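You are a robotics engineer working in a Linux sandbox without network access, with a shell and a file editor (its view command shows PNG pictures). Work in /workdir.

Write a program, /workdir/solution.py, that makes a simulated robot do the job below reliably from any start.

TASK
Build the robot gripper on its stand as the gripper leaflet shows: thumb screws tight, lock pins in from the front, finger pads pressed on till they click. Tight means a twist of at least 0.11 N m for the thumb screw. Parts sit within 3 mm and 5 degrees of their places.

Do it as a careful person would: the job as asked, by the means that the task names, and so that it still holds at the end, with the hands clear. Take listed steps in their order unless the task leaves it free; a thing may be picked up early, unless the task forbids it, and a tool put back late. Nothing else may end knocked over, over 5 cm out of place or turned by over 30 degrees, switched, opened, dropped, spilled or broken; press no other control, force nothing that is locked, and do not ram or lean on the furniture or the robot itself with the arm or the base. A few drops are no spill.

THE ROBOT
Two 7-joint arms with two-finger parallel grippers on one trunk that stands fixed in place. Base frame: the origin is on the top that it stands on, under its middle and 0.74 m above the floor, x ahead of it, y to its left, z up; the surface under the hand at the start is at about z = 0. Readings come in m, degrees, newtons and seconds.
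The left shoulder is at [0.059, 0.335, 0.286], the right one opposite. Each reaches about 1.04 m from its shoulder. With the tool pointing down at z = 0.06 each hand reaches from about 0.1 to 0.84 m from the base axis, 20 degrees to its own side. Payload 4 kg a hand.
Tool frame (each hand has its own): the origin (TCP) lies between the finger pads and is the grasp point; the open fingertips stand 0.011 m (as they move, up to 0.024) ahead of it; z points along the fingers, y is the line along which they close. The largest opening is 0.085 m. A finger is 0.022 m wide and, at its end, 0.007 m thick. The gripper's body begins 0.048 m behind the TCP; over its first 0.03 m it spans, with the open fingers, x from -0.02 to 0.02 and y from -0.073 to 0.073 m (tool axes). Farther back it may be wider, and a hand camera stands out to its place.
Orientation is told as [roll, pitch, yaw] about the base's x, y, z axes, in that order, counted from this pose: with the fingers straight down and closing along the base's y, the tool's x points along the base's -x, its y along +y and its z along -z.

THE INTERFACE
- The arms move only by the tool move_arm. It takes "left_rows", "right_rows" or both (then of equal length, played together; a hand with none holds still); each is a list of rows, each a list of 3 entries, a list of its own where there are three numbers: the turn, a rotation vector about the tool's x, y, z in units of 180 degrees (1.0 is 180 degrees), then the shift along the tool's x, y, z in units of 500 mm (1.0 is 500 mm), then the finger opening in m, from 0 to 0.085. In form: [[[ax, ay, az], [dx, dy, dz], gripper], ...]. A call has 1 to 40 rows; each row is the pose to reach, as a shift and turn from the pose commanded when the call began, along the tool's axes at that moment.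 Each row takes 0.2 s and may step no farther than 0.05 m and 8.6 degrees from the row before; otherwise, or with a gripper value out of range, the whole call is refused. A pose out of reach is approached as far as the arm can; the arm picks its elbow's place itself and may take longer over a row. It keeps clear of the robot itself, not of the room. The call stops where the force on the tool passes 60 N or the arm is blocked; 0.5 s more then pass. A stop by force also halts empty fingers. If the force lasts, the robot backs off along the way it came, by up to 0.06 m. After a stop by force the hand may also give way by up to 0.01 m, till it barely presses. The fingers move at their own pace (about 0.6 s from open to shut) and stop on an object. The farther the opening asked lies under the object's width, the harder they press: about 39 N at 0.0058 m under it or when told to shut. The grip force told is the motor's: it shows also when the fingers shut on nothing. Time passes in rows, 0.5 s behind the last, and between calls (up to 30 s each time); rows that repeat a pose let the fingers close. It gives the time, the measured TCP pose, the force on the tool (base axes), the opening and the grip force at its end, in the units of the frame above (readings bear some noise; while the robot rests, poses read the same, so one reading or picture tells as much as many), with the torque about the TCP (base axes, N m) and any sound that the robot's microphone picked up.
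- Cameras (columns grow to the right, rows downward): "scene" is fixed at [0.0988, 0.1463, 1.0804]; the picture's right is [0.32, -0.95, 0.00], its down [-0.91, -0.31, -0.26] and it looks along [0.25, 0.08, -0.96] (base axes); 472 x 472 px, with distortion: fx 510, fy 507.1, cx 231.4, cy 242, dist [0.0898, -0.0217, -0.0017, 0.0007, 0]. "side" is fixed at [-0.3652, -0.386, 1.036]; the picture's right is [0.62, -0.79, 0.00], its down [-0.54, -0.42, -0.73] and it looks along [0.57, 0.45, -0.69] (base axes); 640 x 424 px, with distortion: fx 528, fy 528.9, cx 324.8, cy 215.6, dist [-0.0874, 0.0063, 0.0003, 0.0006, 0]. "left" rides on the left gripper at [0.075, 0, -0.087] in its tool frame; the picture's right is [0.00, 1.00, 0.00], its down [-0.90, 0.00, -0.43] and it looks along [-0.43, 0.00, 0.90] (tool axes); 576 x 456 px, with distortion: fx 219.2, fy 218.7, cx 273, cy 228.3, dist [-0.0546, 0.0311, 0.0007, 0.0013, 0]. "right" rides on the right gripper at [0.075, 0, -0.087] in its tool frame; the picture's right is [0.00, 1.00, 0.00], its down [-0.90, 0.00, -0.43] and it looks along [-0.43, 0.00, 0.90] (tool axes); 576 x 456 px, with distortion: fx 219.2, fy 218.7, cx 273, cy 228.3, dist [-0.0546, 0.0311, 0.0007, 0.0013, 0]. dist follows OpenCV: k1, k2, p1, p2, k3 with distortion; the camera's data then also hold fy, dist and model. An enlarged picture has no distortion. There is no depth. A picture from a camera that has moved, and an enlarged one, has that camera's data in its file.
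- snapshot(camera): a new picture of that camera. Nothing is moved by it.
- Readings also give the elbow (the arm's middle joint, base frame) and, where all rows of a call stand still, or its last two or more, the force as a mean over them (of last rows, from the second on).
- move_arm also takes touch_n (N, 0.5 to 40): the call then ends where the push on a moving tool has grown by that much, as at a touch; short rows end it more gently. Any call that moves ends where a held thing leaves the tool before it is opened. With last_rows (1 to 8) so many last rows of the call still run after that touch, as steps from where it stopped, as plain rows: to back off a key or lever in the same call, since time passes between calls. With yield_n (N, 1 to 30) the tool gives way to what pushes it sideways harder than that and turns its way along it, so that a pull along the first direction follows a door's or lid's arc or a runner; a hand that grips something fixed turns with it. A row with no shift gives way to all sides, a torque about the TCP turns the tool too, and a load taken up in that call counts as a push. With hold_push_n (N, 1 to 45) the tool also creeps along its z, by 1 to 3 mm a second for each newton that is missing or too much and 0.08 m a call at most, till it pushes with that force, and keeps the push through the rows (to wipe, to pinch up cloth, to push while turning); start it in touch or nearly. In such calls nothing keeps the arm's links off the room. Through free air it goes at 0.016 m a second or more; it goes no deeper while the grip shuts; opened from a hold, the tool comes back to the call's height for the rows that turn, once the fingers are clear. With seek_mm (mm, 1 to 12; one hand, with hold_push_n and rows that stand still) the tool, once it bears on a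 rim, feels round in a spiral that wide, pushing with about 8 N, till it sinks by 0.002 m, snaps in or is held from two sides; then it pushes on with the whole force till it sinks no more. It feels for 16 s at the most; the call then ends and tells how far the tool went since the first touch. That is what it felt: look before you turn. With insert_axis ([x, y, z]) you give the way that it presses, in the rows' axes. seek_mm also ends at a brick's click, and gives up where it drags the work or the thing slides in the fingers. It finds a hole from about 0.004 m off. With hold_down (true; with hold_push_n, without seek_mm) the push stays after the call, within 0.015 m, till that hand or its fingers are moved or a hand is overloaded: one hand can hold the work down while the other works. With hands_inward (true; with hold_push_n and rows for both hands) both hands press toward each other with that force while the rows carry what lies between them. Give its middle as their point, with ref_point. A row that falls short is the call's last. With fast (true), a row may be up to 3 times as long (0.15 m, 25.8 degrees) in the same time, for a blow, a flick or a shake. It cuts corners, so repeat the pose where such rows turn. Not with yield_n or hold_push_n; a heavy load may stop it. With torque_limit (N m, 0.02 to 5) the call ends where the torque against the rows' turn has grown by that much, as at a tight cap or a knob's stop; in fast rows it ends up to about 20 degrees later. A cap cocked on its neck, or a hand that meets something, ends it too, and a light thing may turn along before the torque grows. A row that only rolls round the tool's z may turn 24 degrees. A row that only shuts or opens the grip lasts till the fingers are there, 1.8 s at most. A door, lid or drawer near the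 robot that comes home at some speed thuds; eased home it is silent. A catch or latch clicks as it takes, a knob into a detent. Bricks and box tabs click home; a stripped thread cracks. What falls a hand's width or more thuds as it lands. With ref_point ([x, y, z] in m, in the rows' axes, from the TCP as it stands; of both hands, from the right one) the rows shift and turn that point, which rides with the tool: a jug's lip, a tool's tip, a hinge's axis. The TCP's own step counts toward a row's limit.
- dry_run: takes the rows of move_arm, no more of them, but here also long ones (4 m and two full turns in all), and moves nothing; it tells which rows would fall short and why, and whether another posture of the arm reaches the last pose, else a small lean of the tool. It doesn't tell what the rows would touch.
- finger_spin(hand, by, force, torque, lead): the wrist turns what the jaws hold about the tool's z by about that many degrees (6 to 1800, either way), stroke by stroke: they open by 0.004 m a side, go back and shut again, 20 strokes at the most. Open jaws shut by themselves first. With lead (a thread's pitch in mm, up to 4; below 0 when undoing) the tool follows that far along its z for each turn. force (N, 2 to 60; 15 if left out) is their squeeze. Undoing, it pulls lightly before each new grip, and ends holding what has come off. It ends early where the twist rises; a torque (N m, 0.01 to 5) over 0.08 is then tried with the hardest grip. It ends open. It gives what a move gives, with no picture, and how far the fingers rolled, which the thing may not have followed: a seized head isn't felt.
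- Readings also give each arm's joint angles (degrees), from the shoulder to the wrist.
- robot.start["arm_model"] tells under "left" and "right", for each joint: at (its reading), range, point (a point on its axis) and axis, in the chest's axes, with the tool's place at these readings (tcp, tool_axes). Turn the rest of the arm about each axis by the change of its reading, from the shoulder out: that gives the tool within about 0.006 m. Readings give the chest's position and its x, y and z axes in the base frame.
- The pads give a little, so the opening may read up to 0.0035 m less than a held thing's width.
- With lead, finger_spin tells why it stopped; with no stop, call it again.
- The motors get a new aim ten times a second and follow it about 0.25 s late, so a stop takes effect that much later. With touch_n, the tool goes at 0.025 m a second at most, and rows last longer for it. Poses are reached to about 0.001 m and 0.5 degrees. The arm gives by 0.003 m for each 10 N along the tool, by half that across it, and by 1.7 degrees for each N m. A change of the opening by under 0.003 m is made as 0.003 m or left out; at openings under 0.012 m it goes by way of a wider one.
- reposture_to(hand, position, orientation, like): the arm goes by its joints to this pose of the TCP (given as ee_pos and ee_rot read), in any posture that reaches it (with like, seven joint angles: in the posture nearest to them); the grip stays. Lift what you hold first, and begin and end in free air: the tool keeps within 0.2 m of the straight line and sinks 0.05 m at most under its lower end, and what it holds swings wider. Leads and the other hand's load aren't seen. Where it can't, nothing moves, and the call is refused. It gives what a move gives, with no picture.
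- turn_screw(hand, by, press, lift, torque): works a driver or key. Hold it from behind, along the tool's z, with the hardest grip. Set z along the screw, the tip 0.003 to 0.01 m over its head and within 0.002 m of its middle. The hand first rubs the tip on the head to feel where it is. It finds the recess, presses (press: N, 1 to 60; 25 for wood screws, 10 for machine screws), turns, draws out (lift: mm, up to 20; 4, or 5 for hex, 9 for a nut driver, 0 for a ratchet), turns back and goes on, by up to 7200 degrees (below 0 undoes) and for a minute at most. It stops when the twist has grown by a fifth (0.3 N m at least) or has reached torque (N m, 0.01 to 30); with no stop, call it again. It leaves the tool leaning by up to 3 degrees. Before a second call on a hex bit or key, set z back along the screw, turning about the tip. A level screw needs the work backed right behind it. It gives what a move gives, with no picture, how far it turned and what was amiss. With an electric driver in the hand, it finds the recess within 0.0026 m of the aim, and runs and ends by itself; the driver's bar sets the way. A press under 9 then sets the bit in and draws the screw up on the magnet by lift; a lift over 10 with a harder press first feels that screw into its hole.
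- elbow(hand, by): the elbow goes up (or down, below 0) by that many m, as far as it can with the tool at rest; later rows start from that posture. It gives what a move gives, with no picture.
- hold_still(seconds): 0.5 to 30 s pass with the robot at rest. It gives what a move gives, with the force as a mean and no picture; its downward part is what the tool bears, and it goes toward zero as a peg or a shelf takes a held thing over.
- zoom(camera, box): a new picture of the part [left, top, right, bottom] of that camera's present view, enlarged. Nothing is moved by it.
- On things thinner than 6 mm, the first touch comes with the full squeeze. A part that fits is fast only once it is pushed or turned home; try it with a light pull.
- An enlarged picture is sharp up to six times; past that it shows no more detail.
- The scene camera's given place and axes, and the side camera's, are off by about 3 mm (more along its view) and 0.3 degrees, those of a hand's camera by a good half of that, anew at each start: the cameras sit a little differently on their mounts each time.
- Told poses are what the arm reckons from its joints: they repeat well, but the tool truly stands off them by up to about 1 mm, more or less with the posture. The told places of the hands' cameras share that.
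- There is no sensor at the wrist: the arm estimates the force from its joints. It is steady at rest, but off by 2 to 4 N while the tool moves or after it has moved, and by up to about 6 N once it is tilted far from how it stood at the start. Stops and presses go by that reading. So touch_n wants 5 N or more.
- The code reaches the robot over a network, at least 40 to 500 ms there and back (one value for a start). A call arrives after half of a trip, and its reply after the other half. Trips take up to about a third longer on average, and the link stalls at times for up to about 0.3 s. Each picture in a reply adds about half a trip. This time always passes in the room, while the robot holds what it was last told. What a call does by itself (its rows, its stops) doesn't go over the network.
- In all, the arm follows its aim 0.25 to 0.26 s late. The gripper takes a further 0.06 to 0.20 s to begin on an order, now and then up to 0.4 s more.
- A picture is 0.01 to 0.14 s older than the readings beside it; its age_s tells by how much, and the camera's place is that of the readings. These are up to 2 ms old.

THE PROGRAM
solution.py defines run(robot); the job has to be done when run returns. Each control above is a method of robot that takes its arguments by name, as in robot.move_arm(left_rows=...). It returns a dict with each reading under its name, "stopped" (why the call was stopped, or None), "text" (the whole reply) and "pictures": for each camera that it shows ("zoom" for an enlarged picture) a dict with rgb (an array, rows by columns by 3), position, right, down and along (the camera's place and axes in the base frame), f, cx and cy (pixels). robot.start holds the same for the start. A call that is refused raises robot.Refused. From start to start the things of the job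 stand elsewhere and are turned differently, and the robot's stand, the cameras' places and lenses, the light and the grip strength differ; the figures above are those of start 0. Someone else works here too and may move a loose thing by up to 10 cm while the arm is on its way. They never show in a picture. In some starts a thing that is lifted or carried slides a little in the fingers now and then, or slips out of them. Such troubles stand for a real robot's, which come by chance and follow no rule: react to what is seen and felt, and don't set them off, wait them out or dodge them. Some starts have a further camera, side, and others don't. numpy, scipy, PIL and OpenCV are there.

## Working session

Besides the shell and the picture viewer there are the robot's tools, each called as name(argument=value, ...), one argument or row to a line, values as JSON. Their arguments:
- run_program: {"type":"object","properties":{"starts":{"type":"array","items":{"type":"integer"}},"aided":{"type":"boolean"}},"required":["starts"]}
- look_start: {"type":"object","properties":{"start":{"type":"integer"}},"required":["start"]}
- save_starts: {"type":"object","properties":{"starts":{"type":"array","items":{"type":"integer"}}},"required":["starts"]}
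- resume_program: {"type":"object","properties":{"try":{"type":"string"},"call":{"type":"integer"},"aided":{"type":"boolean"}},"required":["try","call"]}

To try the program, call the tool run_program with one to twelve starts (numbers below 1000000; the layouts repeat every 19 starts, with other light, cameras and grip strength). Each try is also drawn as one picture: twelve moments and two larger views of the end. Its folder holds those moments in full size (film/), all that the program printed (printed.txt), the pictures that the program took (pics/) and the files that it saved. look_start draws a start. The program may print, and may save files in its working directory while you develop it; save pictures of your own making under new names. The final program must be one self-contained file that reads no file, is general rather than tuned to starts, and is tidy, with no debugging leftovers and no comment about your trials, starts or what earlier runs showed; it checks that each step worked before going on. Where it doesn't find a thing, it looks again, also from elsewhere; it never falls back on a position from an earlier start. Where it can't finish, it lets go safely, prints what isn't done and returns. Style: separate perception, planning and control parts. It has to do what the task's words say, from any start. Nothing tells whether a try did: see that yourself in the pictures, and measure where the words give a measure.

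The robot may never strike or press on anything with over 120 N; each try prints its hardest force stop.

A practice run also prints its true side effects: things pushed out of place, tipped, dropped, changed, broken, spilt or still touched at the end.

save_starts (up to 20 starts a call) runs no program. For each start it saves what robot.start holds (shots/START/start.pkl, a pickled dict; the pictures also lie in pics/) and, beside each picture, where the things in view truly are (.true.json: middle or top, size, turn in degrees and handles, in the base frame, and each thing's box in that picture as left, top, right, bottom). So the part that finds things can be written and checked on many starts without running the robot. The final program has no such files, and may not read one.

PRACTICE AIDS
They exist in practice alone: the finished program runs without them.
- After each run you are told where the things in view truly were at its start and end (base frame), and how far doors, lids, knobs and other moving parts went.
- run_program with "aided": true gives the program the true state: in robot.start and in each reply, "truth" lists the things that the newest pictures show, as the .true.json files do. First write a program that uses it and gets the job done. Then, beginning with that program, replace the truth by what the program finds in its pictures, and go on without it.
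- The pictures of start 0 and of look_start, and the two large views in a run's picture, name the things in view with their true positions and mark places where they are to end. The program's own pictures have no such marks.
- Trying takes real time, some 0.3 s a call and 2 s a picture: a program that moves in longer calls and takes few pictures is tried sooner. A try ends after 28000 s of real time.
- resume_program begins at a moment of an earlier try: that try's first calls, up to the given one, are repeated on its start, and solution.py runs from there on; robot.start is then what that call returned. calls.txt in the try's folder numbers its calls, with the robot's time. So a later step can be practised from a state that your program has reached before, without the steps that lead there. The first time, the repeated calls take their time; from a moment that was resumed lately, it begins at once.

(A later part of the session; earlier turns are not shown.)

run_program(
  starts=[2000,2001,2002,2003,2004,2005,2006,2007,2008,2009],
)

```text
start 2000: the program ran to its end; ended at 1840 s after 752 calls; force stops 0; side effects: none; picture: runs/043_start2000/film.png
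truly, at the start (base frame, m): jaw rack middle [0.076, 0.181, 0.018], turned -177.0 degrees; gripper finger middle [0.343, 0.363, 0.042], turned -84.0 degrees; lock pin middle [0.221, 0.336, 0.026], turned -84.0 degrees; jaw sensor middle [0.292, 0.181, 0.033], turned -84.0 degrees; jaw rack middle [0.098, 0.004, 0.018], turned 134.0 degrees; gripper finger middle [0.324, -0.145, 0.042], turned 174.0 degrees; lock pin middle [0.209, -0.211, 0.026], turned -60.0 degrees; jaw sensor middle [0.339, -0.321, 0.033], turned -60.0 degrees; jaw pinion middle [0.463, 0.356, 0.012], turned -150.0 degrees; gripper cover middle [0.369, -0.246, 0.019], turned -60.0 degrees; wrist camera middle [0.375, 0.071, 0.01], turned -52.0 degrees; finger pad middle [0.215, 0.206, 0.019], turned -113.0 degrees; thumb screw middle [0.287, 0.232, 0.027], turned 96.0 degrees; finger pad middle [0.269, -0.311, 0.019], turned -134.0 degrees; thumb screw middle [0.303, -0.232, 0.018], turned 31.0 degrees; gripper leaflet middle [0.581, -0.052, 0.133], turned -98.0 degrees
truly, at the end (base frame, m): jaw rack middle [0.315, 0.002, 0.076], turned 90.0 degrees; gripper finger middle [0.308, -0.019, 0.109], turned 90.0 degrees; lock pin middle [0.301, -0.025, 0.085], turned -92.0 degrees; jaw sensor middle [0.275, 0.072, 0.069], turned 90.0 degrees; jaw rack middle [0.302, 0.019, 0.076], turned -90.0 degrees; gripper finger middle [0.309, 0.04, 0.109], turned -90.0 degrees; lock pin middle [0.302, 0.046, 0.085], turned -91.0 degrees; jaw sensor middle [0.275, -0.052, 0.069], turned 89.0 degrees; jaw pinion middle [0.308, 0.01, 0.07], turned 118.0 degrees; gripper cover middle [0.309, 0.01, 0.073], turned -90.0 degrees; wrist camera middle [0.27, 0.01, 0.063], turned -90.0 degrees; finger pad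 middle [0.309, 0.03, 0.136], turned 90.0 degrees; thumb screw middle [0.308, 0.074, 0.081], turned -13.0 degrees; finger pad middle [0.308, -0.008, 0.136], turned -90.0 degrees; thumb screw middle [0.308, -0.054, 0.081], turned 136.0 degrees
The gripper is built.
calls 752 cpu 288

start 2001: the program ran to its end; ended at 2074 s after 914 calls; force stops 0; side effects: none; picture: runs/043_start2001/film.png
truly, at the start (base frame, m): jaw rack middle [0.568, 0.288, 0.018], turned 39.0 degrees; gripper finger middle [0.383, 0.297, 0.042], turned -62.0 degrees; lock pin middle [0.248, 0.281, 0.026], turned -78.0 degrees; jaw sensor middle [0.336, 0.135, 0.033], turned -78.0 degrees; jaw rack middle [0.183, -0.098, 0.018], turned 166.0 degrees; gripper finger middle [0.341, -0.189, 0.042], turned -97.0 degrees; lock pin middle [0.217, -0.189, 0.026], turned -97.0 degrees; jaw sensor middle [0.252, -0.356, 0.033], turned -97.0 degrees; jaw pinion middle [0.275, 0.031, 0.012], turned -60.0 degrees; gripper cover middle [0.322, -0.314, 0.019], turned -97.0 degrees; wrist camera middle [0.148, -0.246, 0.016], turned -139.0 degrees; finger pad middle [0.275, 0.119, 0.019], turned 113.0 degrees; thumb screw middle [0.325, 0.186, 0.027], turned 102.0 degrees; finger pad middle [0.211, -0.32, 0.019], turned 155.0 degrees; thumb screw middle [0.259, -0.304, 0.027], turned 83.0 degrees; gripper leaflet middle [0.614, -0.013, 0.133], turned -74.0 degrees
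truly, at the end (base frame, m): jaw rack middle [0.365, -0.048, 0.076], turned 90.0 degrees; gripper finger middle [0.358, -0.068, 0.109], turned 90.0 degrees; lock pin middle [0.351, -0.075, 0.085], turned -91.0 degrees; jaw sensor middle [0.325, 0.022, 0.069], turned 90.0 degrees; jaw rack middle [0.351, -0.031, 0.076], turned -90.0 degrees; gripper finger middle [0.358, -0.01, 0.109], turned -90.0 degrees; lock pin middle [0.351, -0.004, 0.085], turned 92.0 degrees; jaw sensor middle [0.325, -0.102, 0.069], turned 90.0 degrees; jaw pinion middle [0.358, -0.04, 0.07], turned 179.0 degrees; gripper cover middle [0.358, -0.04, 0.073], turned -90.0 degrees; wrist camera middle [0.32, -0.04, 0.063], turned -90.0 degrees; finger pad middle [0.358, -0.021, 0.136], turned -90.0 degrees; thumb screw middle [0.358, 0.024, 0.081], turned -33.0 degrees; finger pad middle [0.358, -0.058, 0.136], turned 90.0 degrees; thumb screw middle [0.358, -0.104, 0.081], turned 137.0 degrees
Looking again: the pinion isn't where it was.
Trying again: the left hand was stopped on its way out (stopped in row 5 (left hand): the held thing left the tool).
Looking again: the rack has slipped out of the fingers.
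Looking again: the lock pin isn't seen in its seat.
The gripper is built.
calls 914 cpu 254

start 2002: the program ran to its end; ended at 1521 s after 741 calls; force stops 0; side effects: none; picture: runs/043_start2002/film.png
truly, at the start (base frame, m): jaw rack middle [0.155, 0.074, 0.018], turned 156.0 degrees; gripper finger middle [0.44, 0.381, 0.042], turned -91.0 degrees; lock pin middle [0.316, 0.368, 0.026], turned -91.0 degrees; jaw sensor middle [0.368, 0.206, 0.033], turned -91.0 degrees; jaw rack middle [0.24, 0.085, 0.018], turned -112.0 degrees; gripper finger middle [0.429, -0.092, 0.042], turned 152.0 degrees; lock pin middle [0.298, -0.129, 0.026], turned -84.0 degrees; jaw sensor middle [0.371, -0.283, 0.033], turned -84.0 degrees; jaw pinion middle [0.448, 0.199, 0.02], turned 84.0 degrees; gripper cover middle [0.429, -0.227, 0.019], turned -84.0 degrees; wrist camera middle [0.482, 0.003, 0.01], turned 120.0 degrees; finger pad middle [0.306, 0.242, 0.019], turned 45.0 degrees; thumb screw middle [0.369, 0.258, 0.027], turned 89.0 degrees; finger pad middle [0.304, -0.279, 0.019], turned -84.0 degrees; thumb screw middle [0.366, -0.232, 0.027], turned 96.0 degrees; left parts board middle [0.366, 0.288, 0.018], turned -91.0 degrees
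truly, at the end (base frame, m): jaw rack middle [0.365, 0.053, 0.076], turned 90.0 degrees; gripper finger middle [0.359, 0.032, 0.109], turned 90.0 degrees; lock pin middle [0.352, 0.026, 0.085], turned -90.0 degrees; jaw sensor middle [0.325, 0.122, 0.069], turned 90.0 degrees; jaw rack middle [0.352, 0.068, 0.076], turned -90.0 degrees; gripper finger middle [0.359, 0.09, 0.109], turned -90.0 degrees; lock pin middle [0.352, 0.096, 0.085], turned -90.0 degrees; jaw sensor middle [0.325, -0.002, 0.069], turned -90.0 degrees; jaw pinion middle [0.358, 0.06, 0.07], turned -31.0 degrees; gripper cover middle [0.358, 0.06, 0.073], turned -90.0 degrees; wrist camera middle [0.32, 0.06, 0.063], turned -90.0 degrees; finger pad middle [0.359, 0.08, 0.136], turned -90.0 degrees; thumb screw middle [0.358, 0.124, 0.081], turned -30.0 degrees; finger pad middle [0.359, 0.042, 0.136], turned -90.0 degrees; thumb screw middle [0.358, -0.004, 0.081], turned 127.0 degrees
The gripper is built.
calls 741 cpu 234

start 2003: the program ran to its end; ended at 1705 s after 790 calls; force stops 0; side effects: none; picture: runs/043_start2003/film.png
truly, at the start (base frame, m): jaw rack middle [0.139, 0.2, 0.018], turned 163.0 degrees; gripper finger middle [0.399, 0.391, 0.042], turned -31.0 degrees; lock pin middle [0.294, 0.363, 0.026], turned -88.0 degrees; jaw sensor middle [0.357, 0.204, 0.033], turned -88.0 degrees; jaw rack middle [0.166, -0.213, 0.018], turned -138.0 degrees; gripper finger middle [0.448, -0.114, 0.042], turned -99.0 degrees; lock pin middle [0.324, -0.109, 0.026], turned -99.0 degrees; jaw sensor middle [0.353, -0.277, 0.033], turned -99.0 degrees; jaw pinion middle [0.195, 0.277, 0.012], turned -104.0 degrees; gripper cover middle [0.424,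 -0.238, 0.019], turned -99.0 degrees; wrist camera middle [0.264, -0.332, 0.01], turned 107.0 degrees; finger pad middle [0.29, 0.214, 0.019], turned -88.0 degrees; thumb screw middle [0.293, 0.255, 0.026], turned -14.0 degrees; finger pad middle [0.29, -0.255, 0.019], turned -99.0 degrees; thumb screw middle [0.361, -0.226, 0.027], turned 81.0 degrees; left parts board middle [0.349, 0.286, 0.018], turned -88.0 degrees
truly, at the end (base frame, m): jaw rack middle [0.351, 0.068, 0.076], turned -90.0 degrees; gripper finger middle [0.359, 0.031, 0.109], turned 90.0 degrees; lock pin middle [0.352, 0.025, 0.085], turned -91.0 degrees; jaw sensor middle [0.325, 0.122, 0.069], turned 90.0 degrees; jaw rack middle [0.365, 0.053, 0.076], turned 90.0 degrees; gripper finger middle [0.358, 0.089, 0.109], turned -90.0 degrees; lock pin middle [0.351, 0.095, 0.085], turned -90.0 degrees; jaw sensor middle [0.325, -0.002, 0.069], turned -90.0 degrees; jaw pinion middle [0.358, 0.06, 0.07], turned 1.0 degrees; gripper cover middle [0.358, 0.06, 0.073], turned -90.0 degrees; wrist camera middle [0.32, 0.06, 0.063], turned -90.0 degrees; finger pad middle [0.358, 0.079, 0.136], turned 90.0 degrees; thumb screw middle [0.358, 0.124, 0.081], turned -41.0 degrees; finger pad middle [0.359, 0.041, 0.136], turned -90.0 degrees; thumb screw middle [0.358, -0.004, 0.081], turned 140.0 degrees
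Looking again: the thumb screw didn't stay where it was laid.
The gripper is built.
calls 790 cpu 277

start 2004: the program ran to its end; ended at 1505 s after 777 calls; force stops 0; side effects: none; picture: runs/043_start2004/film.png
truly, at the start (base frame, m): jaw rack middle [0.422, 0.002, 0.018], turned -122.0 degrees; gripper finger middle [0.293, 0.185, 0.042], turned -95.0 degrees; lock pin middle [0.168, 0.18, 0.026], turned -95.0 degrees; jaw sensor middle [0.21, 0.015, 0.033], turned -95.0 degrees; jaw rack middle [0.211, -0.138, 0.018], turned -74.0 degrees; gripper finger middle [0.349, -0.277, 0.042], turned 155.0 degrees; lock pin middle [0.209, -0.302, 0.026], turned -86.0 degrees; jaw sensor middle [0.275, -0.459, 0.033], turned -86.0 degrees; jaw pinion middle [0.163, -0.01, 0.02], turned -11.0 degrees; gripper cover middle [0.336, -0.405, 0.019], turned -86.0 degrees; wrist camera middle [0.508, -0.17, 0.01], turned 95.0 degrees; finger pad middle [0.149, 0.045, 0.019], turned 6.0 degrees; thumb screw middle [0.214, 0.067, 0.027], turned 85.0 degrees; finger pad middle [0.209, -0.452, 0.019], turned -86.0 degrees; thumb screw middle [0.272, -0.407, 0.027], turned 94.0 degrees; gripper leaflet middle [0.644, -0.075, 0.133], turned -85.0 degrees
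truly, at the end (base frame, m): jaw rack middle [0.365, -0.147, 0.076], turned 90.0 degrees; gripper finger middle [0.359, -0.168, 0.109], turned 90.0 degrees; lock pin middle [0.352, -0.175, 0.085], turned -89.0 degrees; jaw sensor middle [0.325, -0.078, 0.069], turned 90.0 degrees; jaw rack middle [0.351, -0.132, 0.076], turned -91.0 degrees; gripper finger middle [0.358, -0.111, 0.109], turned -91.0 degrees; lock pin middle [0.351, -0.105, 0.085], turned -88.0 degrees; jaw sensor middle [0.325, -0.202, 0.069], turned 90.0 degrees; jaw pinion middle [0.358, -0.14, 0.07], turned -119.0 degrees; gripper cover middle [0.359, -0.14, 0.073], turned 90.0 degrees; wrist camera middle [0.32, -0.14, 0.063], turned -90.0 degrees; finger pad middle [0.358, -0.121, 0.136], turned -90.0 degrees; thumb screw middle [0.358, -0.076, 0.081], turned -42.0 degrees; finger pad middle [0.359, -0.158, 0.136], turned 91.0 degrees; thumb screw middle [0.358, -0.204, 0.081], turned 136.0 degrees
Looking again: the rack isn't where it was.
The gripper is built.
calls 777 cpu 247

start 2005: the program ran to its end; ended at 1592 s after 785 calls; force stops 0; side effects: none; picture: runs/043_start2005/film.png
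truly, at the start (base frame, m): jaw rack middle [0.346, 0.494, 0.018], turned 132.0 degrees; gripper finger middle [0.402, 0.365, 0.042], turned 29.0 degrees; lock pin middle [0.286, 0.374, 0.026], turned -90.0 degrees; jaw sensor middle [0.342, 0.213, 0.033], turned -90.0 degrees; jaw rack middle [0.281, 0.141, 0.018], turned 174.0 degrees; gripper finger middle [0.268, 0.014, 0.042], turned -68.0 degrees; lock pin middle [0.159, -0.048, 0.026], turned -68.0 degrees; jaw sensor middle [0.272, -0.175, 0.033], turned -68.0 degrees; jaw pinion middle [0.23, 0.276, 0.017], turned 131.0 degrees; gripper cover middle [0.312, -0.105, 0.019], turned -68.0 degrees; wrist camera middle [0.262, 0.069, 0.01], turned 0.0 degrees; finger pad middle [0.289, 0.209, 0.019], turned 88.0 degrees; thumb screw middle [0.342, 0.265, 0.027], turned 90.0 degrees; finger pad middle [0.207, -0.189, 0.019], turned -68.0 degrees; thumb screw middle [0.253, -0.127, 0.027], turned 112.0 degrees; gripper leaflet middle [0.594, -0.064, 0.133], turned -93.0 degrees
truly, at the end (base frame, m): jaw rack middle [0.365, 0.053, 0.076], turned 90.0 degrees; gripper finger middle [0.358, 0.031, 0.109], turned 90.0 degrees; lock pin middle [0.352, 0.025, 0.085], turned -90.0 degrees; jaw sensor middle [0.325, 0.122, 0.069], turned 90.0 degrees; jaw rack middle [0.352, 0.068, 0.076], turned -91.0 degrees; gripper finger middle [0.359, 0.089, 0.109], turned -91.0 degrees; lock pin middle [0.352, 0.095, 0.085], turned -90.0 degrees; jaw sensor middle [0.325, -0.002, 0.069], turned 90.0 degrees; jaw pinion middle [0.358, 0.06, 0.07], turned -30.0 degrees; gripper cover middle [0.358, 0.06, 0.073], turned -90.0 degrees; wrist camera middle [0.32, 0.06, 0.063], turned -90.0 degrees; finger pad middle [0.359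, 0.079, 0.136], turned -91.0 degrees; thumb screw middle [0.358, 0.124, 0.081], turned -44.0 degrees; finger pad middle [0.358, 0.041, 0.136], turned -90.0 degrees; thumb screw middle [0.358, -0.004, 0.081], turned -12.0 degrees
The gripper is built.
calls 785 cpu 243

start 2006: the program ran to its end; ended at 1468 s after 766 calls; force stops 0; side effects: none; picture: runs/043_start2006/film.png
truly, at the start (base frame, m): jaw rack middle [0.271, 0.126, 0.024], turned 96.0 degrees; gripper finger middle [0.39, 0.346, 0.042], turned -67.0 degrees; lock pin middle [0.276, 0.342, 0.026], turned -89.0 degrees; jaw sensor middle [0.335, 0.182, 0.033], turned -89.0 degrees; jaw rack middle [0.156, 0.024, 0.018], turned 29.0 degrees; gripper finger middle [0.446, -0.129, 0.042], turned -95.0 degrees; lock pin middle [0.321, -0.133, 0.026], turned -95.0 degrees; jaw sensor middle [0.362, -0.298, 0.033], turned -95.0 degrees; jaw pinion middle [0.473, 0.28, 0.012], turned 91.0 degrees; gripper cover middle [0.43, -0.255, 0.019], turned -95.0 degrees; wrist camera middle [0.271, -0.02, 0.01], turned 88.0 degrees; finger pad middle [0.269, 0.192, 0.019], turned -89.0 degrees; thumb screw middle [0.334, 0.234, 0.027], turned 91.0 degrees; finger pad middle [0.297, -0.28, 0.019], turned -95.0 degrees; thumb screw middle [0.366, -0.247, 0.027], turned 85.0 degrees; right parts board middle [0.365, -0.216, 0.018], turned -95.0 degrees
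truly, at the end (base frame, m): jaw rack middle [0.352, 0.068, 0.076], turned -90.0 degrees; gripper finger middle [0.359, 0.031, 0.109], turned 90.0 degrees; lock pin middle [0.352, 0.025, 0.085], turned -91.0 degrees; jaw sensor middle [0.325, 0.122, 0.069], turned -90.0 degrees; jaw rack middle [0.365, 0.052, 0.076], turned 90.0 degrees; gripper finger middle [0.359, 0.09, 0.109], turned -90.0 degrees; lock pin middle [0.352, 0.095, 0.085], turned -90.0 degrees; jaw sensor middle [0.325, -0.002, 0.069], turned -90.0 degrees; jaw pinion middle [0.358, 0.06, 0.07], turned 0.0 degrees; gripper cover middle [0.358, 0.06, 0.073], turned -90.0 degrees; wrist camera middle [0.32, 0.06, 0.063], turned -90.0 degrees; finger pad middle [0.359, 0.08, 0.136], turned 90.0 degrees; thumb screw middle [0.358, 0.124, 0.081], turned -40.0 degrees; finger pad middle [0.359, 0.041, 0.136], turned -90.0 degrees; thumb screw middle [0.358, -0.004, 0.081], turned 140.0 degrees
Looking again: the rack isn't where it was.
The gripper is built.
calls 766 cpu 247

start 2007: the program ran to its end; ended at 1708 s after 775 calls; force stops 0; side effects: none; picture: runs/043_start2007/film.png
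truly, at the start (base frame, m): jaw rack middle [0.284, 0.43, 0.023], turned 95.0 degrees; gripper finger middle [0.379, 0.615, 0.042], turned -118.0 degrees; lock pin middle [0.262, 0.66, 0.026], turned -118.0 degrees; jaw sensor middle [0.235, 0.492, 0.033], turned -118.0 degrees; jaw rack middle [0.394, -0.084, 0.018], turned 129.0 degrees; gripper finger middle [0.367, 0.191, 0.042], turned -16.0 degrees; lock pin middle [0.259, 0.196, 0.026], turned -101.0 degrees; jaw sensor middle [0.283, 0.027, 0.033], turned -101.0 degrees; jaw pinion middle [0.199, 0.289, 0.012], turned -6.0 degrees; gripper cover middle [0.356, 0.064, 0.019], turned -101.0 degrees; wrist camera middle [0.479, 0.061, 0.01], turned -55.0 degrees; finger pad middle [0.163, 0.53, 0.019], turned -30.0 degrees; thumb screw middle [0.26, 0.538, 0.027], turned 62.0 degrees; finger pad middle [0.221, 0.052, 0.019], turned -101.0 degrees; thumb screw middle [0.293, 0.078, 0.027], turned 79.0 degrees; right parts board middle [0.295, 0.108, 0.018], turned -101.0 degrees
truly, at the end (base frame, m): jaw rack middle [0.351, 0.319, 0.076], turned -90.0 degrees; gripper finger middle [0.359, 0.282, 0.109], turned 90.0 degrees; lock pin middle [0.352, 0.275, 0.085], turned -91.0 degrees; jaw sensor middle [0.325, 0.372, 0.069], turned -90.0 degrees; jaw rack middle [0.365, 0.303, 0.076], turned 90.0 degrees; gripper finger middle [0.358, 0.34, 0.109], turned -90.0 degrees; lock pin middle [0.351, 0.345, 0.085], turned -90.0 degrees; jaw sensor middle [0.325, 0.248, 0.069], turned 90.0 degrees; jaw pinion middle [0.358, 0.31, 0.07], turned 120.0 degrees; gripper cover middle [0.358, 0.31, 0.073], turned -90.0 degrees; wrist camera middle [0.32, 0.31, 0.063], turned -90.0 degrees; finger pad middle [0.358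, 0.329, 0.136], turned -91.0 degrees; thumb screw middle [0.358, 0.374, 0.081], turned -114.0 degrees; finger pad middle [0.359, 0.292, 0.136], turned 90.0 degrees; thumb screw middle [0.358, 0.246, 0.081], turned 137.0 degrees
The gripper is built.
calls 775 cpu 226

start 2008: the program ran to its end; ended at 1426 s after 741 calls; force stops 0; side effects: none; picture: runs/043_start2008/film.png
truly, at the start (base frame, m): jaw rack middle [0.374, 0.624, 0.018], turned 92.0 degrees; gripper finger middle [0.427, 0.481, 0.042], turned -126.0 degrees; lock pin middle [0.32, 0.506, 0.026], turned -93.0 degrees; jaw sensor middle [0.367, 0.342, 0.033], turned -93.0 degrees; jaw rack middle [0.439, 0.214, 0.022], turned -153.0 degrees; gripper finger middle [0.246, 0.062, 0.042], turned 21.0 degrees; lock pin middle [0.174, -0.003, 0.026], turned -57.0 degrees; jaw sensor middle [0.308, -0.108, 0.033], turned -57.0 degrees; jaw pinion middle [0.186, 0.275, 0.012], turned 14.0 degrees; gripper cover middle [0.335, -0.031, 0.019], turned -57.0 degrees; wrist camera middle [0.213, 0.123, 0.01], turned 30.0 degrees; finger pad middle [0.302, 0.358, 0.019], turned -93.0 degrees; thumb screw middle [0.37, 0.394, 0.027], turned 87.0 degrees; finger pad middle [0.246, -0.134, 0.019], turned -57.0 degrees; thumb screw middle [0.28, -0.064, 0.027], turned 123.0 degrees; right parts board middle [0.26, -0.041, 0.018], turned -57.0 degrees
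truly, at the end (base frame, m): jaw rack middle [0.365, 0.202, 0.076], turned 90.0 degrees; gripper finger middle [0.359, 0.181, 0.109], turned 90.0 degrees; lock pin middle [0.351, 0.246, 0.085], turned -91.0 degrees; jaw sensor middle [0.325, 0.272, 0.069], turned -90.0 degrees; jaw rack middle [0.351, 0.218, 0.076], turned -90.0 degrees; gripper finger middle [0.358, 0.239, 0.109], turned -90.0 degrees; lock pin middle [0.352, 0.175, 0.085], turned -89.0 degrees; jaw sensor middle [0.325, 0.148, 0.069], turned 90.0 degrees; jaw pinion middle [0.358, 0.21, 0.07], turned 1.0 degrees; gripper cover middle [0.358, 0.21, 0.073], turned -90.0 degrees; wrist camera middle [0.32, 0.21, 0.063], turned -90.0 degrees; finger pad middle [0.358, 0.229, 0.136], turned 90.0 degrees; thumb screw middle [0.358, 0.274, 0.081], turned -115.0 degrees; finger pad middle [0.359, 0.192, 0.136], turned -90.0 degrees; thumb screw middle [0.358, 0.146, 0.081], turned 64.0 degrees
The gripper is built.
calls 741 cpu 222

start 2009: the program ran to its end; ended at 1651 s after 792 calls; force stops 0; side effects: none; picture: runs/043_start2009/film.png
truly, at the start (base frame, m): jaw rack middle [0.56, 0.109, 0.018], turned 65.0 degrees; gripper finger middle [0.27, 0.207, 0.042], turned -81.0 degrees; lock pin middle [0.15, 0.172, 0.026], turned -81.0 degrees; jaw sensor middle [0.231, 0.022, 0.033], turned -81.0 degrees; jaw rack middle [0.153, -0.165, 0.018], turned -92.0 degrees; gripper finger middle [0.425, -0.303, 0.042], turned 1.0 degrees; lock pin middle [0.282, -0.315, 0.026], turned -93.0 degrees; jaw sensor middle [0.33, -0.479, 0.033], turned -93.0 degrees; jaw pinion middle [0.252, -0.105, 0.012], turned -151.0 degrees; gripper cover middle [0.396, -0.432,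 0.019], turned -93.0 degrees; wrist camera middle [0.255, -0.173, 0.01], turned -121.0 degrees; finger pad middle [0.165, 0.042, 0.019], turned -166.0 degrees; thumb screw middle [0.223, 0.073, 0.027], turned 99.0 degrees; finger pad middle [0.265, -0.464, 0.019], turned -93.0 degrees; thumb screw middle [0.333, -0.427, 0.027], turned 87.0 degrees; right parts board middle [0.33, -0.397, 0.018], turned -93.0 degrees
truly, at the end (base frame, m): jaw rack middle [0.365, -0.147, 0.076], turned 90.0 degrees; gripper finger middle [0.358, -0.168, 0.109], turned 90.0 degrees; lock pin middle [0.352, -0.175, 0.085], turned -90.0 degrees; jaw sensor middle [0.325, -0.078, 0.069], turned 90.0 degrees; jaw rack middle [0.351, -0.131, 0.076], turned -90.0 degrees; gripper finger middle [0.358, -0.11, 0.109], turned -90.0 degrees; lock pin middle [0.351, -0.105, 0.085], turned -91.0 degrees; jaw sensor middle [0.325, -0.202, 0.069], turned 90.0 degrees; jaw pinion middle [0.358, -0.14, 0.07], turned 120.0 degrees; gripper cover middle [0.358, -0.14, 0.073], turned -90.0 degrees; wrist camera middle [0.32, -0.14, 0.063], turned -90.0 degrees; finger pad middle [0.358, -0.12, 0.136], turned 90.0 degrees; thumb screw middle [0.358, -0.076, 0.081], turned -40.0 degrees; finger pad middle [0.358, -0.158, 0.136], turned 90.0 degrees; thumb screw middle [0.358, -0.204, 0.081], turned 157.0 degrees
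Looking again: the pinion isn't where it was.
The gripper is built.
calls 792 cpu 251
```

```bash
cd /workdir; sed -n '/^==== lock pin 0/,/^==== finger pad 0/p' runs/043_start2001/log.txt | cut -c1-150 | grep -v 'like\|\. pin\|\. finger\|press' | head -120
```

```text
==== lock pin 0 (state_437) cpu 177
== plan lock pin left w=12.8 tilt 1>15 to=seat grip <0.00 -21.51 18.00 | -69.3 69.3 69.3> 1.1s
#438 repo l   > 192.4 -185.8 219.6 | 0.0 1.3 173.1 F 1.5 0.7 0.3 w85.3 q=[77, 34, 1, 76, 1, 70, -69] 
#439 move l n1 d0.0 g24  > 192.5 -185.8 219.8 | 0.0 1.3 173.1 F 1.2 0.7 0.6 w23.2  
#440 zoom
#441 move l n3 d113.4 g24  > 191.4 -186.6 106.4 | -0.2 1.2 173.0 F 0.2 1.3 0.7 w23.7  
#442 zoom
#443 move l n1 d30.4 g24  > 191.8 -186.9 75.8 | -0.3 1.2 173.1 F 1.1 0.9 1.0 w23.7  
#444 move l n8 d30.0 g24 touch=8 > 192.6 -186.1 45.9 | -0.3 1.2 173.1 F 0.7 1.6 2.4 w23.7  
#445 zoom
#446 move l n1 d1.1 g24  > 192.5 -186.3 45.4 | -0.2 1.2 173.1 F 0.7 1.3 1.8 w23.7  
#447 move l n1 d0.0 g12  > 192.5 -186.4 45.5 | -0.2 1.2 173.1 F 0.6 1.4 1.8 w12.7  
#448 zoom
#449 move l n6 d16.5 g12  > 176.5 -184.3 45.2 | -0.2 1.2 173.0 F 1.7 1.2 2.2 w12.7  
#450 zoom
#451 move l n6 d16.5 g12  > 159.9 -182.6 44.4 | -0.2 1.2 173.0 F 1.3 0.4 1.9 w12.7  
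#452 move l n1 d0.0 g0  > 160.2 -182.4 44.4 | -0.2 1.2 173.1 F 1.2 0.4 2.1 w12.7  
#453 zoom
  . held <-0.05 0.02 -0.00 | -0.0 -0.2 0.0>
#454 move l n2 d72.7 g0  > 159.9 -182.1 117.8 | -0.2 1.2 173.1 F 0.8 2.1 0.7 w12.7  
#455 repo l   > 295.5 -0.4 220.6 | 14.8 -0.2 -180.0 F 1.5 1.3 0.5 w12.7 q=[45, 12, -2, 113, -14, 46, -38] 
#456 zoom
#457 zoom
#458 move l n3 d113.3 g0  > 295.4 -0.4 106.3 | 14.5 0.0 -179.7 F 0.9 1.4 0.6 w12.7  
#459 zoom
#460 zoom
#461 move l n1 d4.7 g0  > 299.1 -0.0 106.8 | 14.0 0.1 179.8 F 0.7 1.4 1.1 w12.7  
#462 move l n6 d8.5 g0 touch=6 > 300.6 -0.7 106.6 | 14.0 -0.2 179.7 F 0.1 2.0 1.0 w12.7  STOP row 6 touch
  * touch 0.0278 <-0.26 -0.16 27.80 | 0.0 0.0 -0.1>
#463 move l n1 d1.2 g0  > 299.9 -0.5 106.7 | 14.0 -0.2 179.7 F 1.2 1.3 0.7 w12.7  
#464 zoom
#465 move l n1 d2.0 g0  > 299.5 -0.4 104.3 | 13.9 -0.2 179.7 F 1.6 1.9 0.8 w12.7  
#466 move l n6 d8.5 g0 touch=6 > 300.9 -0.5 104.0 | 14.0 -0.3 179.6 F 0.7 1.9 0.4 w12.7  STOP row 5 touch
  * touch 0.02752 <0.14 0.69 27.52 | 0.1 0.1 -0.1>
#467 move l n1 d1.5 g0  > 300.0 -0.1 104.6 | 14.0 -0.2 179.7 F 1.7 1.9 0.9 w12.7  
#468 zoom
  . held <-0.55 0.06 -0.14 | -0.0 -0.0 0.1>
#469 move l n1 d3.5 g0  > 300.6 1.1 107.6 | 14.5 -0.2 -179.9 F 1.9 2.4 1.3 w12.7  
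#470 move l n6 d8.5 g0 touch=6 > 301.0 1.7 107.2 | 14.4 -0.3 -179.9 F 1.0 2.4 0.5 w12.7  STOP row 5 touch
  * touch 0.02797 <0.57 -0.27 27.97 | 0.1 -0.3 0.3>
#471 move l n1 d1.0 g0  > 300.3 1.3 107.4 | 14.5 -0.2 -179.9 F 2.2 2.5 0.9 w12.7  
#472 zoom
  . held <-0.31 0.03 -0.04 | -0.0 -0.1 0.1>
#473 move l n1 d3.6 g0  > 300.7 -2.1 107.4 | 14.0 0.3 179.6 F 1.5 1.3 1.6 w12.7  
#474 move l n6 d8.5 g0 touch=6 > 301.2 -2.4 107.0 | 14.0 0.0 179.3 F 0.5 0.8 1.5 w12.7  STOP row 5 touch
  * touch 0.02804 <-0.67 0.15 28.04 | 0.0 0.7 -0.1>
#475 move l n1 d0.9 g0  > 300.4 -2.1 106.9 | 14.0 0.0 179.8 F 1.9 1.7 1.8 w12.7  
#476 zoom
#477 move l n1 d2.2 g0  > 300.9 -0.1 107.7 | 14.0 0.0 -179.7 F 2.2 1.5 1.4 w12.7  
#478 move l n6 d8.5 g0 touch=6 > 301.7 -0.6 108.2 | 14.0 0.0 -179.7 F 0.5 1.5 0.3 w12.7  STOP row 5 touch
  * touch 0.02747 <-0.14 -0.35 27.47 | -0.2 -0.3 -0.1>
#479 move l n1 d1.5 g0  > 300.9 -0.4 108.2 | 14.0 0.0 -179.7 F 1.3 1.5 0.5 w12.7  
#480 zoom
  . held <-0.28 0.01 -0.03 | -0.0 -0.1 0.0>
#481 move l n1 d3.4 g0  > 300.4 2.0 104.8 | 14.3 -0.1 -179.7 F 0.9 1.8 0.7 w12.7  
#482 move l n6 d8.5 g0 touch=6 > 301.9 1.3 105.0 | 14.4 -0.2 -179.7 F 0.4 0.9 -0.1 w12.7  STOP row 5 touch
  * touch 0.02764 <0.27 0.22 27.64 | 0.0 -0.3 0.3>
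#483 move l n1 d1.4 g0  > 301.4 1.5 106.3 | 14.4 -0.1 -179.7 F 1.4 1.5 0.2 w12.7  
#484 zoom
#485 move l n1 d3.2 g0  > 300.6 -1.8 105.9 | 13.9 -0.1 179.8 F 1.3 1.5 0.7 w12.7  
#486 move l n6 d8.5 g0 touch=6 > 302.3 -1.7 105.0 | 13.8 -0.4 179.5 F 0.5 1.1 0.3 w12.7  STOP row 6 touch
  * touch 0.02737 <0.23 0.35 27.37 | 0.4 0.4 -0.3>
#487 move l n1 d1.6 g0  > 301.1 -1.9 106.1 | 13.9 0.1 180.0 F 1.6 1.5 0.3 w12.7  
#488 zoom
  . held <-0.33 -0.00 -0.03 | 0.0 -0.1 0.0>
#489 move l n1 d2.4 g0  > 301.1 -0.2 103.8 | 14.4 0.5 -179.5 F 1.6 2.0 0.4 w12.7  
#490 move l n6 d8.5 g0 touch=6 > 302.7 -0.6 102.8 | 14.3 0.1 -180.0 F 1.8 1.9 -0.5 w12.7  STOP row 6 touch
  * touch 0.02715 <-0.22 0.22 27.15 | -0.0 0.1 0.2>
#491 move l n1 d1.9 g0  > 301.4 -0.2 103.8 | 14.4 0.6 -179.5 F 2.2 1.5 0.0 w12.7  
#492 zoom
  . held <-0.46 -0.01 -0.06 | 0.0 -0.1 -0.0>
#493 move l n1 d6.4 g0  > 301.5 -0.6 110.3 | 13.9 0.7 -179.5 F 1.6 1.5 0.8 w12.7  
#494 move l n6 d8.5 g0 touch=6 > 307.8 -0.4 109.7 | 13.8 0.5 -179.6 F -2.0 1.1 1.4 w12.7  
  * touch 0.02238 <0.10 -0.72 22.38 | -0.4 -0.3 -0.3>
#495 zoom
#496 move l n15 d21.5 g0 touch=6 > 329.2 0.8 109.8 | 13.8 0.5 -179.5 F -3.7 4.2 3.0 w12.7  
  * touch 0.0009759 <1.35 -1.31 0.98 | -0.5 -0.3 -0.3>
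#497 move l n4 d3.0 g0  > 329.7 0.6 109.4 | 13.7 0.2 -179.7 F -7.2 3.9 3.1 w12.7  
#498 move l n4 d3.0 g0  > 330.6 0.2 108.8 | 13.6 -0.1 -179.8 F -9.2 3.4 2.0 w12.7  
#499 move l n4 d6.7 g0  > 330.2 -0.2 109.0 | 13.8 0.5 -179.6 F -1.9 2.2 0.5 w12.7  
  * push -2.752e-06 <-0.20 -3.30 -0.00 | -0.4 -0.3 -0.3>
  * end -2.752e-06 <-0.20 -3.30 -0.00 | -0.4 -0.3 -0.3>
#500 move l n1 d0.0 g18  > 330.7 -0.5 109.8 | 13.9 0.5 -179.6 F 0.1 1.2 0.6 w17.6  
#501 zoom
#502 move l n3 d20.0 g18  > 331.0 4.2 129.7 | 13.9 0.5 -179.6 F 1.8 1.4 1.0 w17.6  
#503 move l n2 d40.0 g18  > 330.3 14.7 168.6 | 13.9 0.6 -179.6 F 0.9 1.3 0.8 w17.6  
#504 zoom
#505 move l n2 d52.9 g18  > 330.0 14.6 221.0 | 13.9 0.6 -179.5 F 1.0 2.3 1.6 w17.6  
#506 repo l   > 269.7 -32.3 226.9 | -29.1 -11.5 92.3 F 0.6 0.5 1.4 w17.6 q=[79, 24, -3, 101, 34, 68, -8] 
#507 move l n1 d0.0 g85  > 269.9 -32.1 226.8 | -29.1 -11.5 92.4 F 0.6 0.7 1.1 w85.3  
#508 zoom
  . housing n=1 e=0.76 p=0.91 s=0.55 by <-0.30 -0.11 -0.84 | -0.1 0.1 0.1>
#509 repo l   > 461.9 91.5 483.3 | -14.8 27.7 142.0 F 0.5 1.8 0.4 w85.3 q=[41, 2, 0, 80, 17, 72, -9] 
#510 repo l   > 398.4 329.0 792.0 | 17.4 63.8 -160.5 F 3.5 -0.7 0.3 w85.3 q=[0, -20, 0, 60, 0, 75, -9] 
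#511 repo r   > 298.6 -38.3 238.8 | 15.9 -23.3 -63.6 F -1.8 1.0 0.2 w84.8 q=[71, 16, -2, 108, 31, 65, 31] 
#512 move r n1 d0.0 g85  > 298.9 -38.3 239.2 | 15.9 -23.2 -63.7 F -1.8 1.0 0.3 w84.8  
#513 zoom
  . housing n=1 e=0.68 p=1.00 s=0.54 by <1.00 -0.23 -0.70 | 0.2 -0.0 -0.1>
  * seated lock pin 0.2299 0.2093 1
  * misfit None
!! Looking again: the lock pin isn't seen in its seat.
#514 repo r   > 398.4 -328.7 792.0 | 47.5 51.1 -125.7 F -1.5 1.3 0.9 w84.8 q=[1, -20, 0, 60, 1, 75, 30] 
#515 repo l   > 320.3 -64.2 242.7 | 2.3 -26.9 31.0 F 0.0 -0.2 1.9 w85.3 q=[73, 30, 0, 84, 26, 76, 67] 
#516 move l n1 d0.0 g85  > 320.4 -64.3 242.8 | 2.2 -26.9 31.1 F 0.1 -0.1 1.9 w85.3  
#517 zoom
  . housing n=1 e=0.78 p=0.91 s=0.54 by <-0.46 0.13 -0.54 | 0.0 0.1 0.0>
#518 repo l   > 331.3 14.6 236.9 | -19.6 -20.9 1.0 F 2.2 1.3 2.2 w85.3 q=[48, 4, -5, 125, 10, 24, 122] 
#519 move l n1 d0.0 g85  > 331.2 14.4 236.6 | -19.5 -20.9 0.9 F 2.4 1.5 2.1 w85.3  
#520 zoom
  . housing n=1 e=0.83 p=1.00 s=0.52 by <-0.09 0.35 -0.45 | -0.0 0.0 0.1>
  * seated lock pin 0.2398 0.2093 1
  * seated lock pin 0.2446 0.1121 0.6685
#521 repo l   > 367.9 -48.1 244.2 | 4.2 -11.7 30.5 F -0.7 0.8 2.0 w85.3 q=[60, 30, 2, 80, 11, 75, 88] 
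#522 move l n1 d0.0 g85  > 367.9 -47.9 244.1 | 4.2 -11.7 30.5 F -0.9 0.9 2.2 w85.3  
#523 zoom
#524 repo l   > 398.4 328.5 791.8 | -65.0 1.8 90.7 F 3.4 -0.2 0.5 w85.3 q=[2, -20, 1, 60, 1, 75, 87] 
#525 repo r   > 375.0 -36.6 243.0 | -5.4 -11.3 -61.3 F -0.6 -1.0 0.2 w84.8 q=[48, 26, -2, 86, 10, 77, 66] 
#526 move r n1 d0.0 g85  > 375.5 -36.8 243.8 | -5.3 -11.2 -61.4 F -0.5 -1.1 0.2 w84.8  
#527 zoom
#528 repo r   > 398.7 -328.6 792.2 | 62.9 21.8 -100.9 F -1.5 -0.6 0.7 w84.8 q=[1, -20, 0, 60, 1, 75, 65] 
```

```bash
cd /workdir; dev/pic 043_start2001 460,492,495,501,504,508,513,517,520 3 0.85; sed -n '/^==== lock pin 0/,/^==== finger pad 0/p' runs/043_start2001/log.txt | cut -c1-150 | grep -v 'like\|press\|zoom\|repo\|\. pin' | sed -n '88,200p' | grep -v '^#.*move [lr] n[123] ' | head -60
```

```text
== plan lock pin right w=12.8 tilt 7>15 to=seat grip <0.00 -21.51 18.00 | -69.3 -69.3 -69.3> 0.4s
#550 move r n4 d133.5 g24  > 219.3 1.0 86.4 | 7.6 0.1 -164.9 F -0.2 -1.4 -0.2 w24.4  
#553 move r n8 d30.0 g24 touch=8 > 220.8 -6.0 27.1 | 7.5 0.1 -164.9 F -2.2 -1.0 1.0 w24.4  
#558 move r n4 d20.0 g0 touch=25 > 220.9 -6.6 47.4 | 7.5 0.2 -164.9 F 0.0 -0.3 1.0 w12.7  
  . held <-0.21 0.00 -0.01 | -0.0 -0.2 -0.0>
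  . held <-0.28 0.00 -0.06 | -0.0 -0.2 0.0>
  . finger n=1 e=0.72 p=0.90 s=0.36 by <0.42 -1.16 -0.14 | 0.0 0.3 -0.4>
  . finger n=2 e=0.74 p=1.00 s=0.36 by <-0.18 0.08 0.05 | 0.1 0.2 -0.2>
#568 move r n6 d8.5 g0 touch=6 > 306.4 -1.5 105.7 | -14.4 0.3 -0.8 F -0.9 -1.5 0.8 w12.7  
  * touch 0.01987 <0.23 -0.27 19.87 | -0.1 0.1 -0.1>
#570 move r n15 d21.5 g0 touch=6 > 327.6 -2.2 105.4 | -14.3 0.3 -0.7 F -0.7 -0.3 0.6 w12.7  
  * touch -0.001344 <-0.09 0.16 -1.34 | -0.1 0.0 -0.2>
#571 move r n4 d3.0 g0  > 329.1 -1.9 105.4 | -14.4 0.4 -0.7 F -3.1 -0.4 1.5 w12.7  
#572 move r n4 d3.0 g0  > 329.3 -1.9 105.5 | -14.4 0.7 -0.5 F -7.5 0.2 2.4 w12.7  
#573 move r n4 d3.0 g0  > 329.6 -1.8 105.3 | -14.6 1.1 -0.6 F -12.3 -1.6 3.3 w12.7  
#574 move r n4 d6.7 g0  > 329.3 -2.0 105.2 | -14.4 0.6 -0.6 F -2.8 0.0 -0.9 w12.7  
  * push -0.002941 <0.19 0.38 -2.94 | 0.1 -0.1 -0.1>
  * end -0.002941 <0.19 0.38 -2.94 | 0.1 -0.1 -0.1>
  . housing n=1 e=0.71 p=0.91 s=0.57 by <0.22 -0.10 -0.91 | -0.0 0.1 -0.1>
  . housing n=1 e=0.78 p=1.00 s=0.54 by <0.61 -0.09 -0.13 | -0.1 -0.0 0.0>
  * seated lock pin 0.8129 0.8834 0.6087
  * misfit <0.18 -0.13 -0.06 | 0.3 -0.2 -0.0>
  * closed 0.00166
==== lock pin 1 (state_586) cpu 195
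== plan lock pin right w=12.8 tilt 15>0 to=seat grip <0.00 -18.01 18.00 | -69.3 -69.3 -69.3> 1.1s
#593 move r n8 d30.0 g24 touch=8 > 226.9 271.3 42.5 | 14.8 -0.9 12.2 F -0.2 -1.4 1.8 w23.7  
#598 move r n6 d16.5 g12  > 210.2 268.5 41.9 | 14.8 -0.9 12.2 F 0.2 -0.3 1.4 w12.7  
#600 move r n6 d16.5 g12  > 194.3 264.5 41.6 | 14.8 -0.9 12.2 F 0.5 -0.8 1.6 w12.7  
  . held <-0.38 0.03 -0.19 | -0.0 -0.5 -0.0>
  . finger n=1 e=0.78 p=0.92 s=0.37 by <-1.14 1.36 -0.24 | 0.2 0.1 0.1>
  . finger n=2 e=0.75 p=1.00 s=0.38 by <0.14 0.04 0.04 | 0.1 0.1 0.1>
#611 move r n6 d8.5 g0 touch=6 > 305.7 -73.8 102.2 | -0.3 0.4 0.2 F -0.1 -0.1 0.2 w12.7  
  * touch 0.02126 <-0.03 0.74 21.26 | -0.3 -0.0 0.1>
#613 move r n15 d21.5 g0 touch=6 > 327.9 -74.1 102.3 | -0.3 0.4 0.2 F 0.2 -0.4 1.1 w12.7  
  * touch -0.0009372 <-0.42 0.53 -0.94 | -0.3 -0.0 0.1>
#614 move r n4 d3.0 g0  > 329.6 -73.5 102.0 | -0.4 0.6 0.1 F -2.3 -0.7 1.9 w12.7  
#615 move r n4 d3.0 g0  > 329.9 -73.5 102.0 | -0.5 0.9 0.3 F -7.3 -0.1 3.7 w12.7  
#616 move r n4 d3.0 g0  > 330.4 -73.8 101.8 | -0.5 1.2 0.4 F -11.8 0.8 4.4 w12.7  
#617 move r n4 d6.7 g0  > 329.9 -73.4 102.4 | -0.4 0.8 0.2 F 0.5 -0.5 -1.3 w12.7  
  * push -0.002813 <0.24 0.54 -2.81 | 0.1 -0.0 0.2>
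  * end -0.002813 <0.24 0.54 -2.81 | 0.1 -0.0 0.2>
  . housing n=1 e=0.72 p=0.91 s=0.57 by <0.35 -0.05 -0.76 | -0.0 0.1 -0.0>
  . housing n=1 e=0.79 p=1.00 s=0.55 by <0.35 -0.49 -0.20 | -0.1 0.0 0.0>
  * seated lock pin 0.789 1.001 0.6087
  * misfit <0.56 -0.16 -0.04 | 0.4 0.5 0.0>
  * closed 0.001675
==== finger pad 0 (state_629) cpu 201
```

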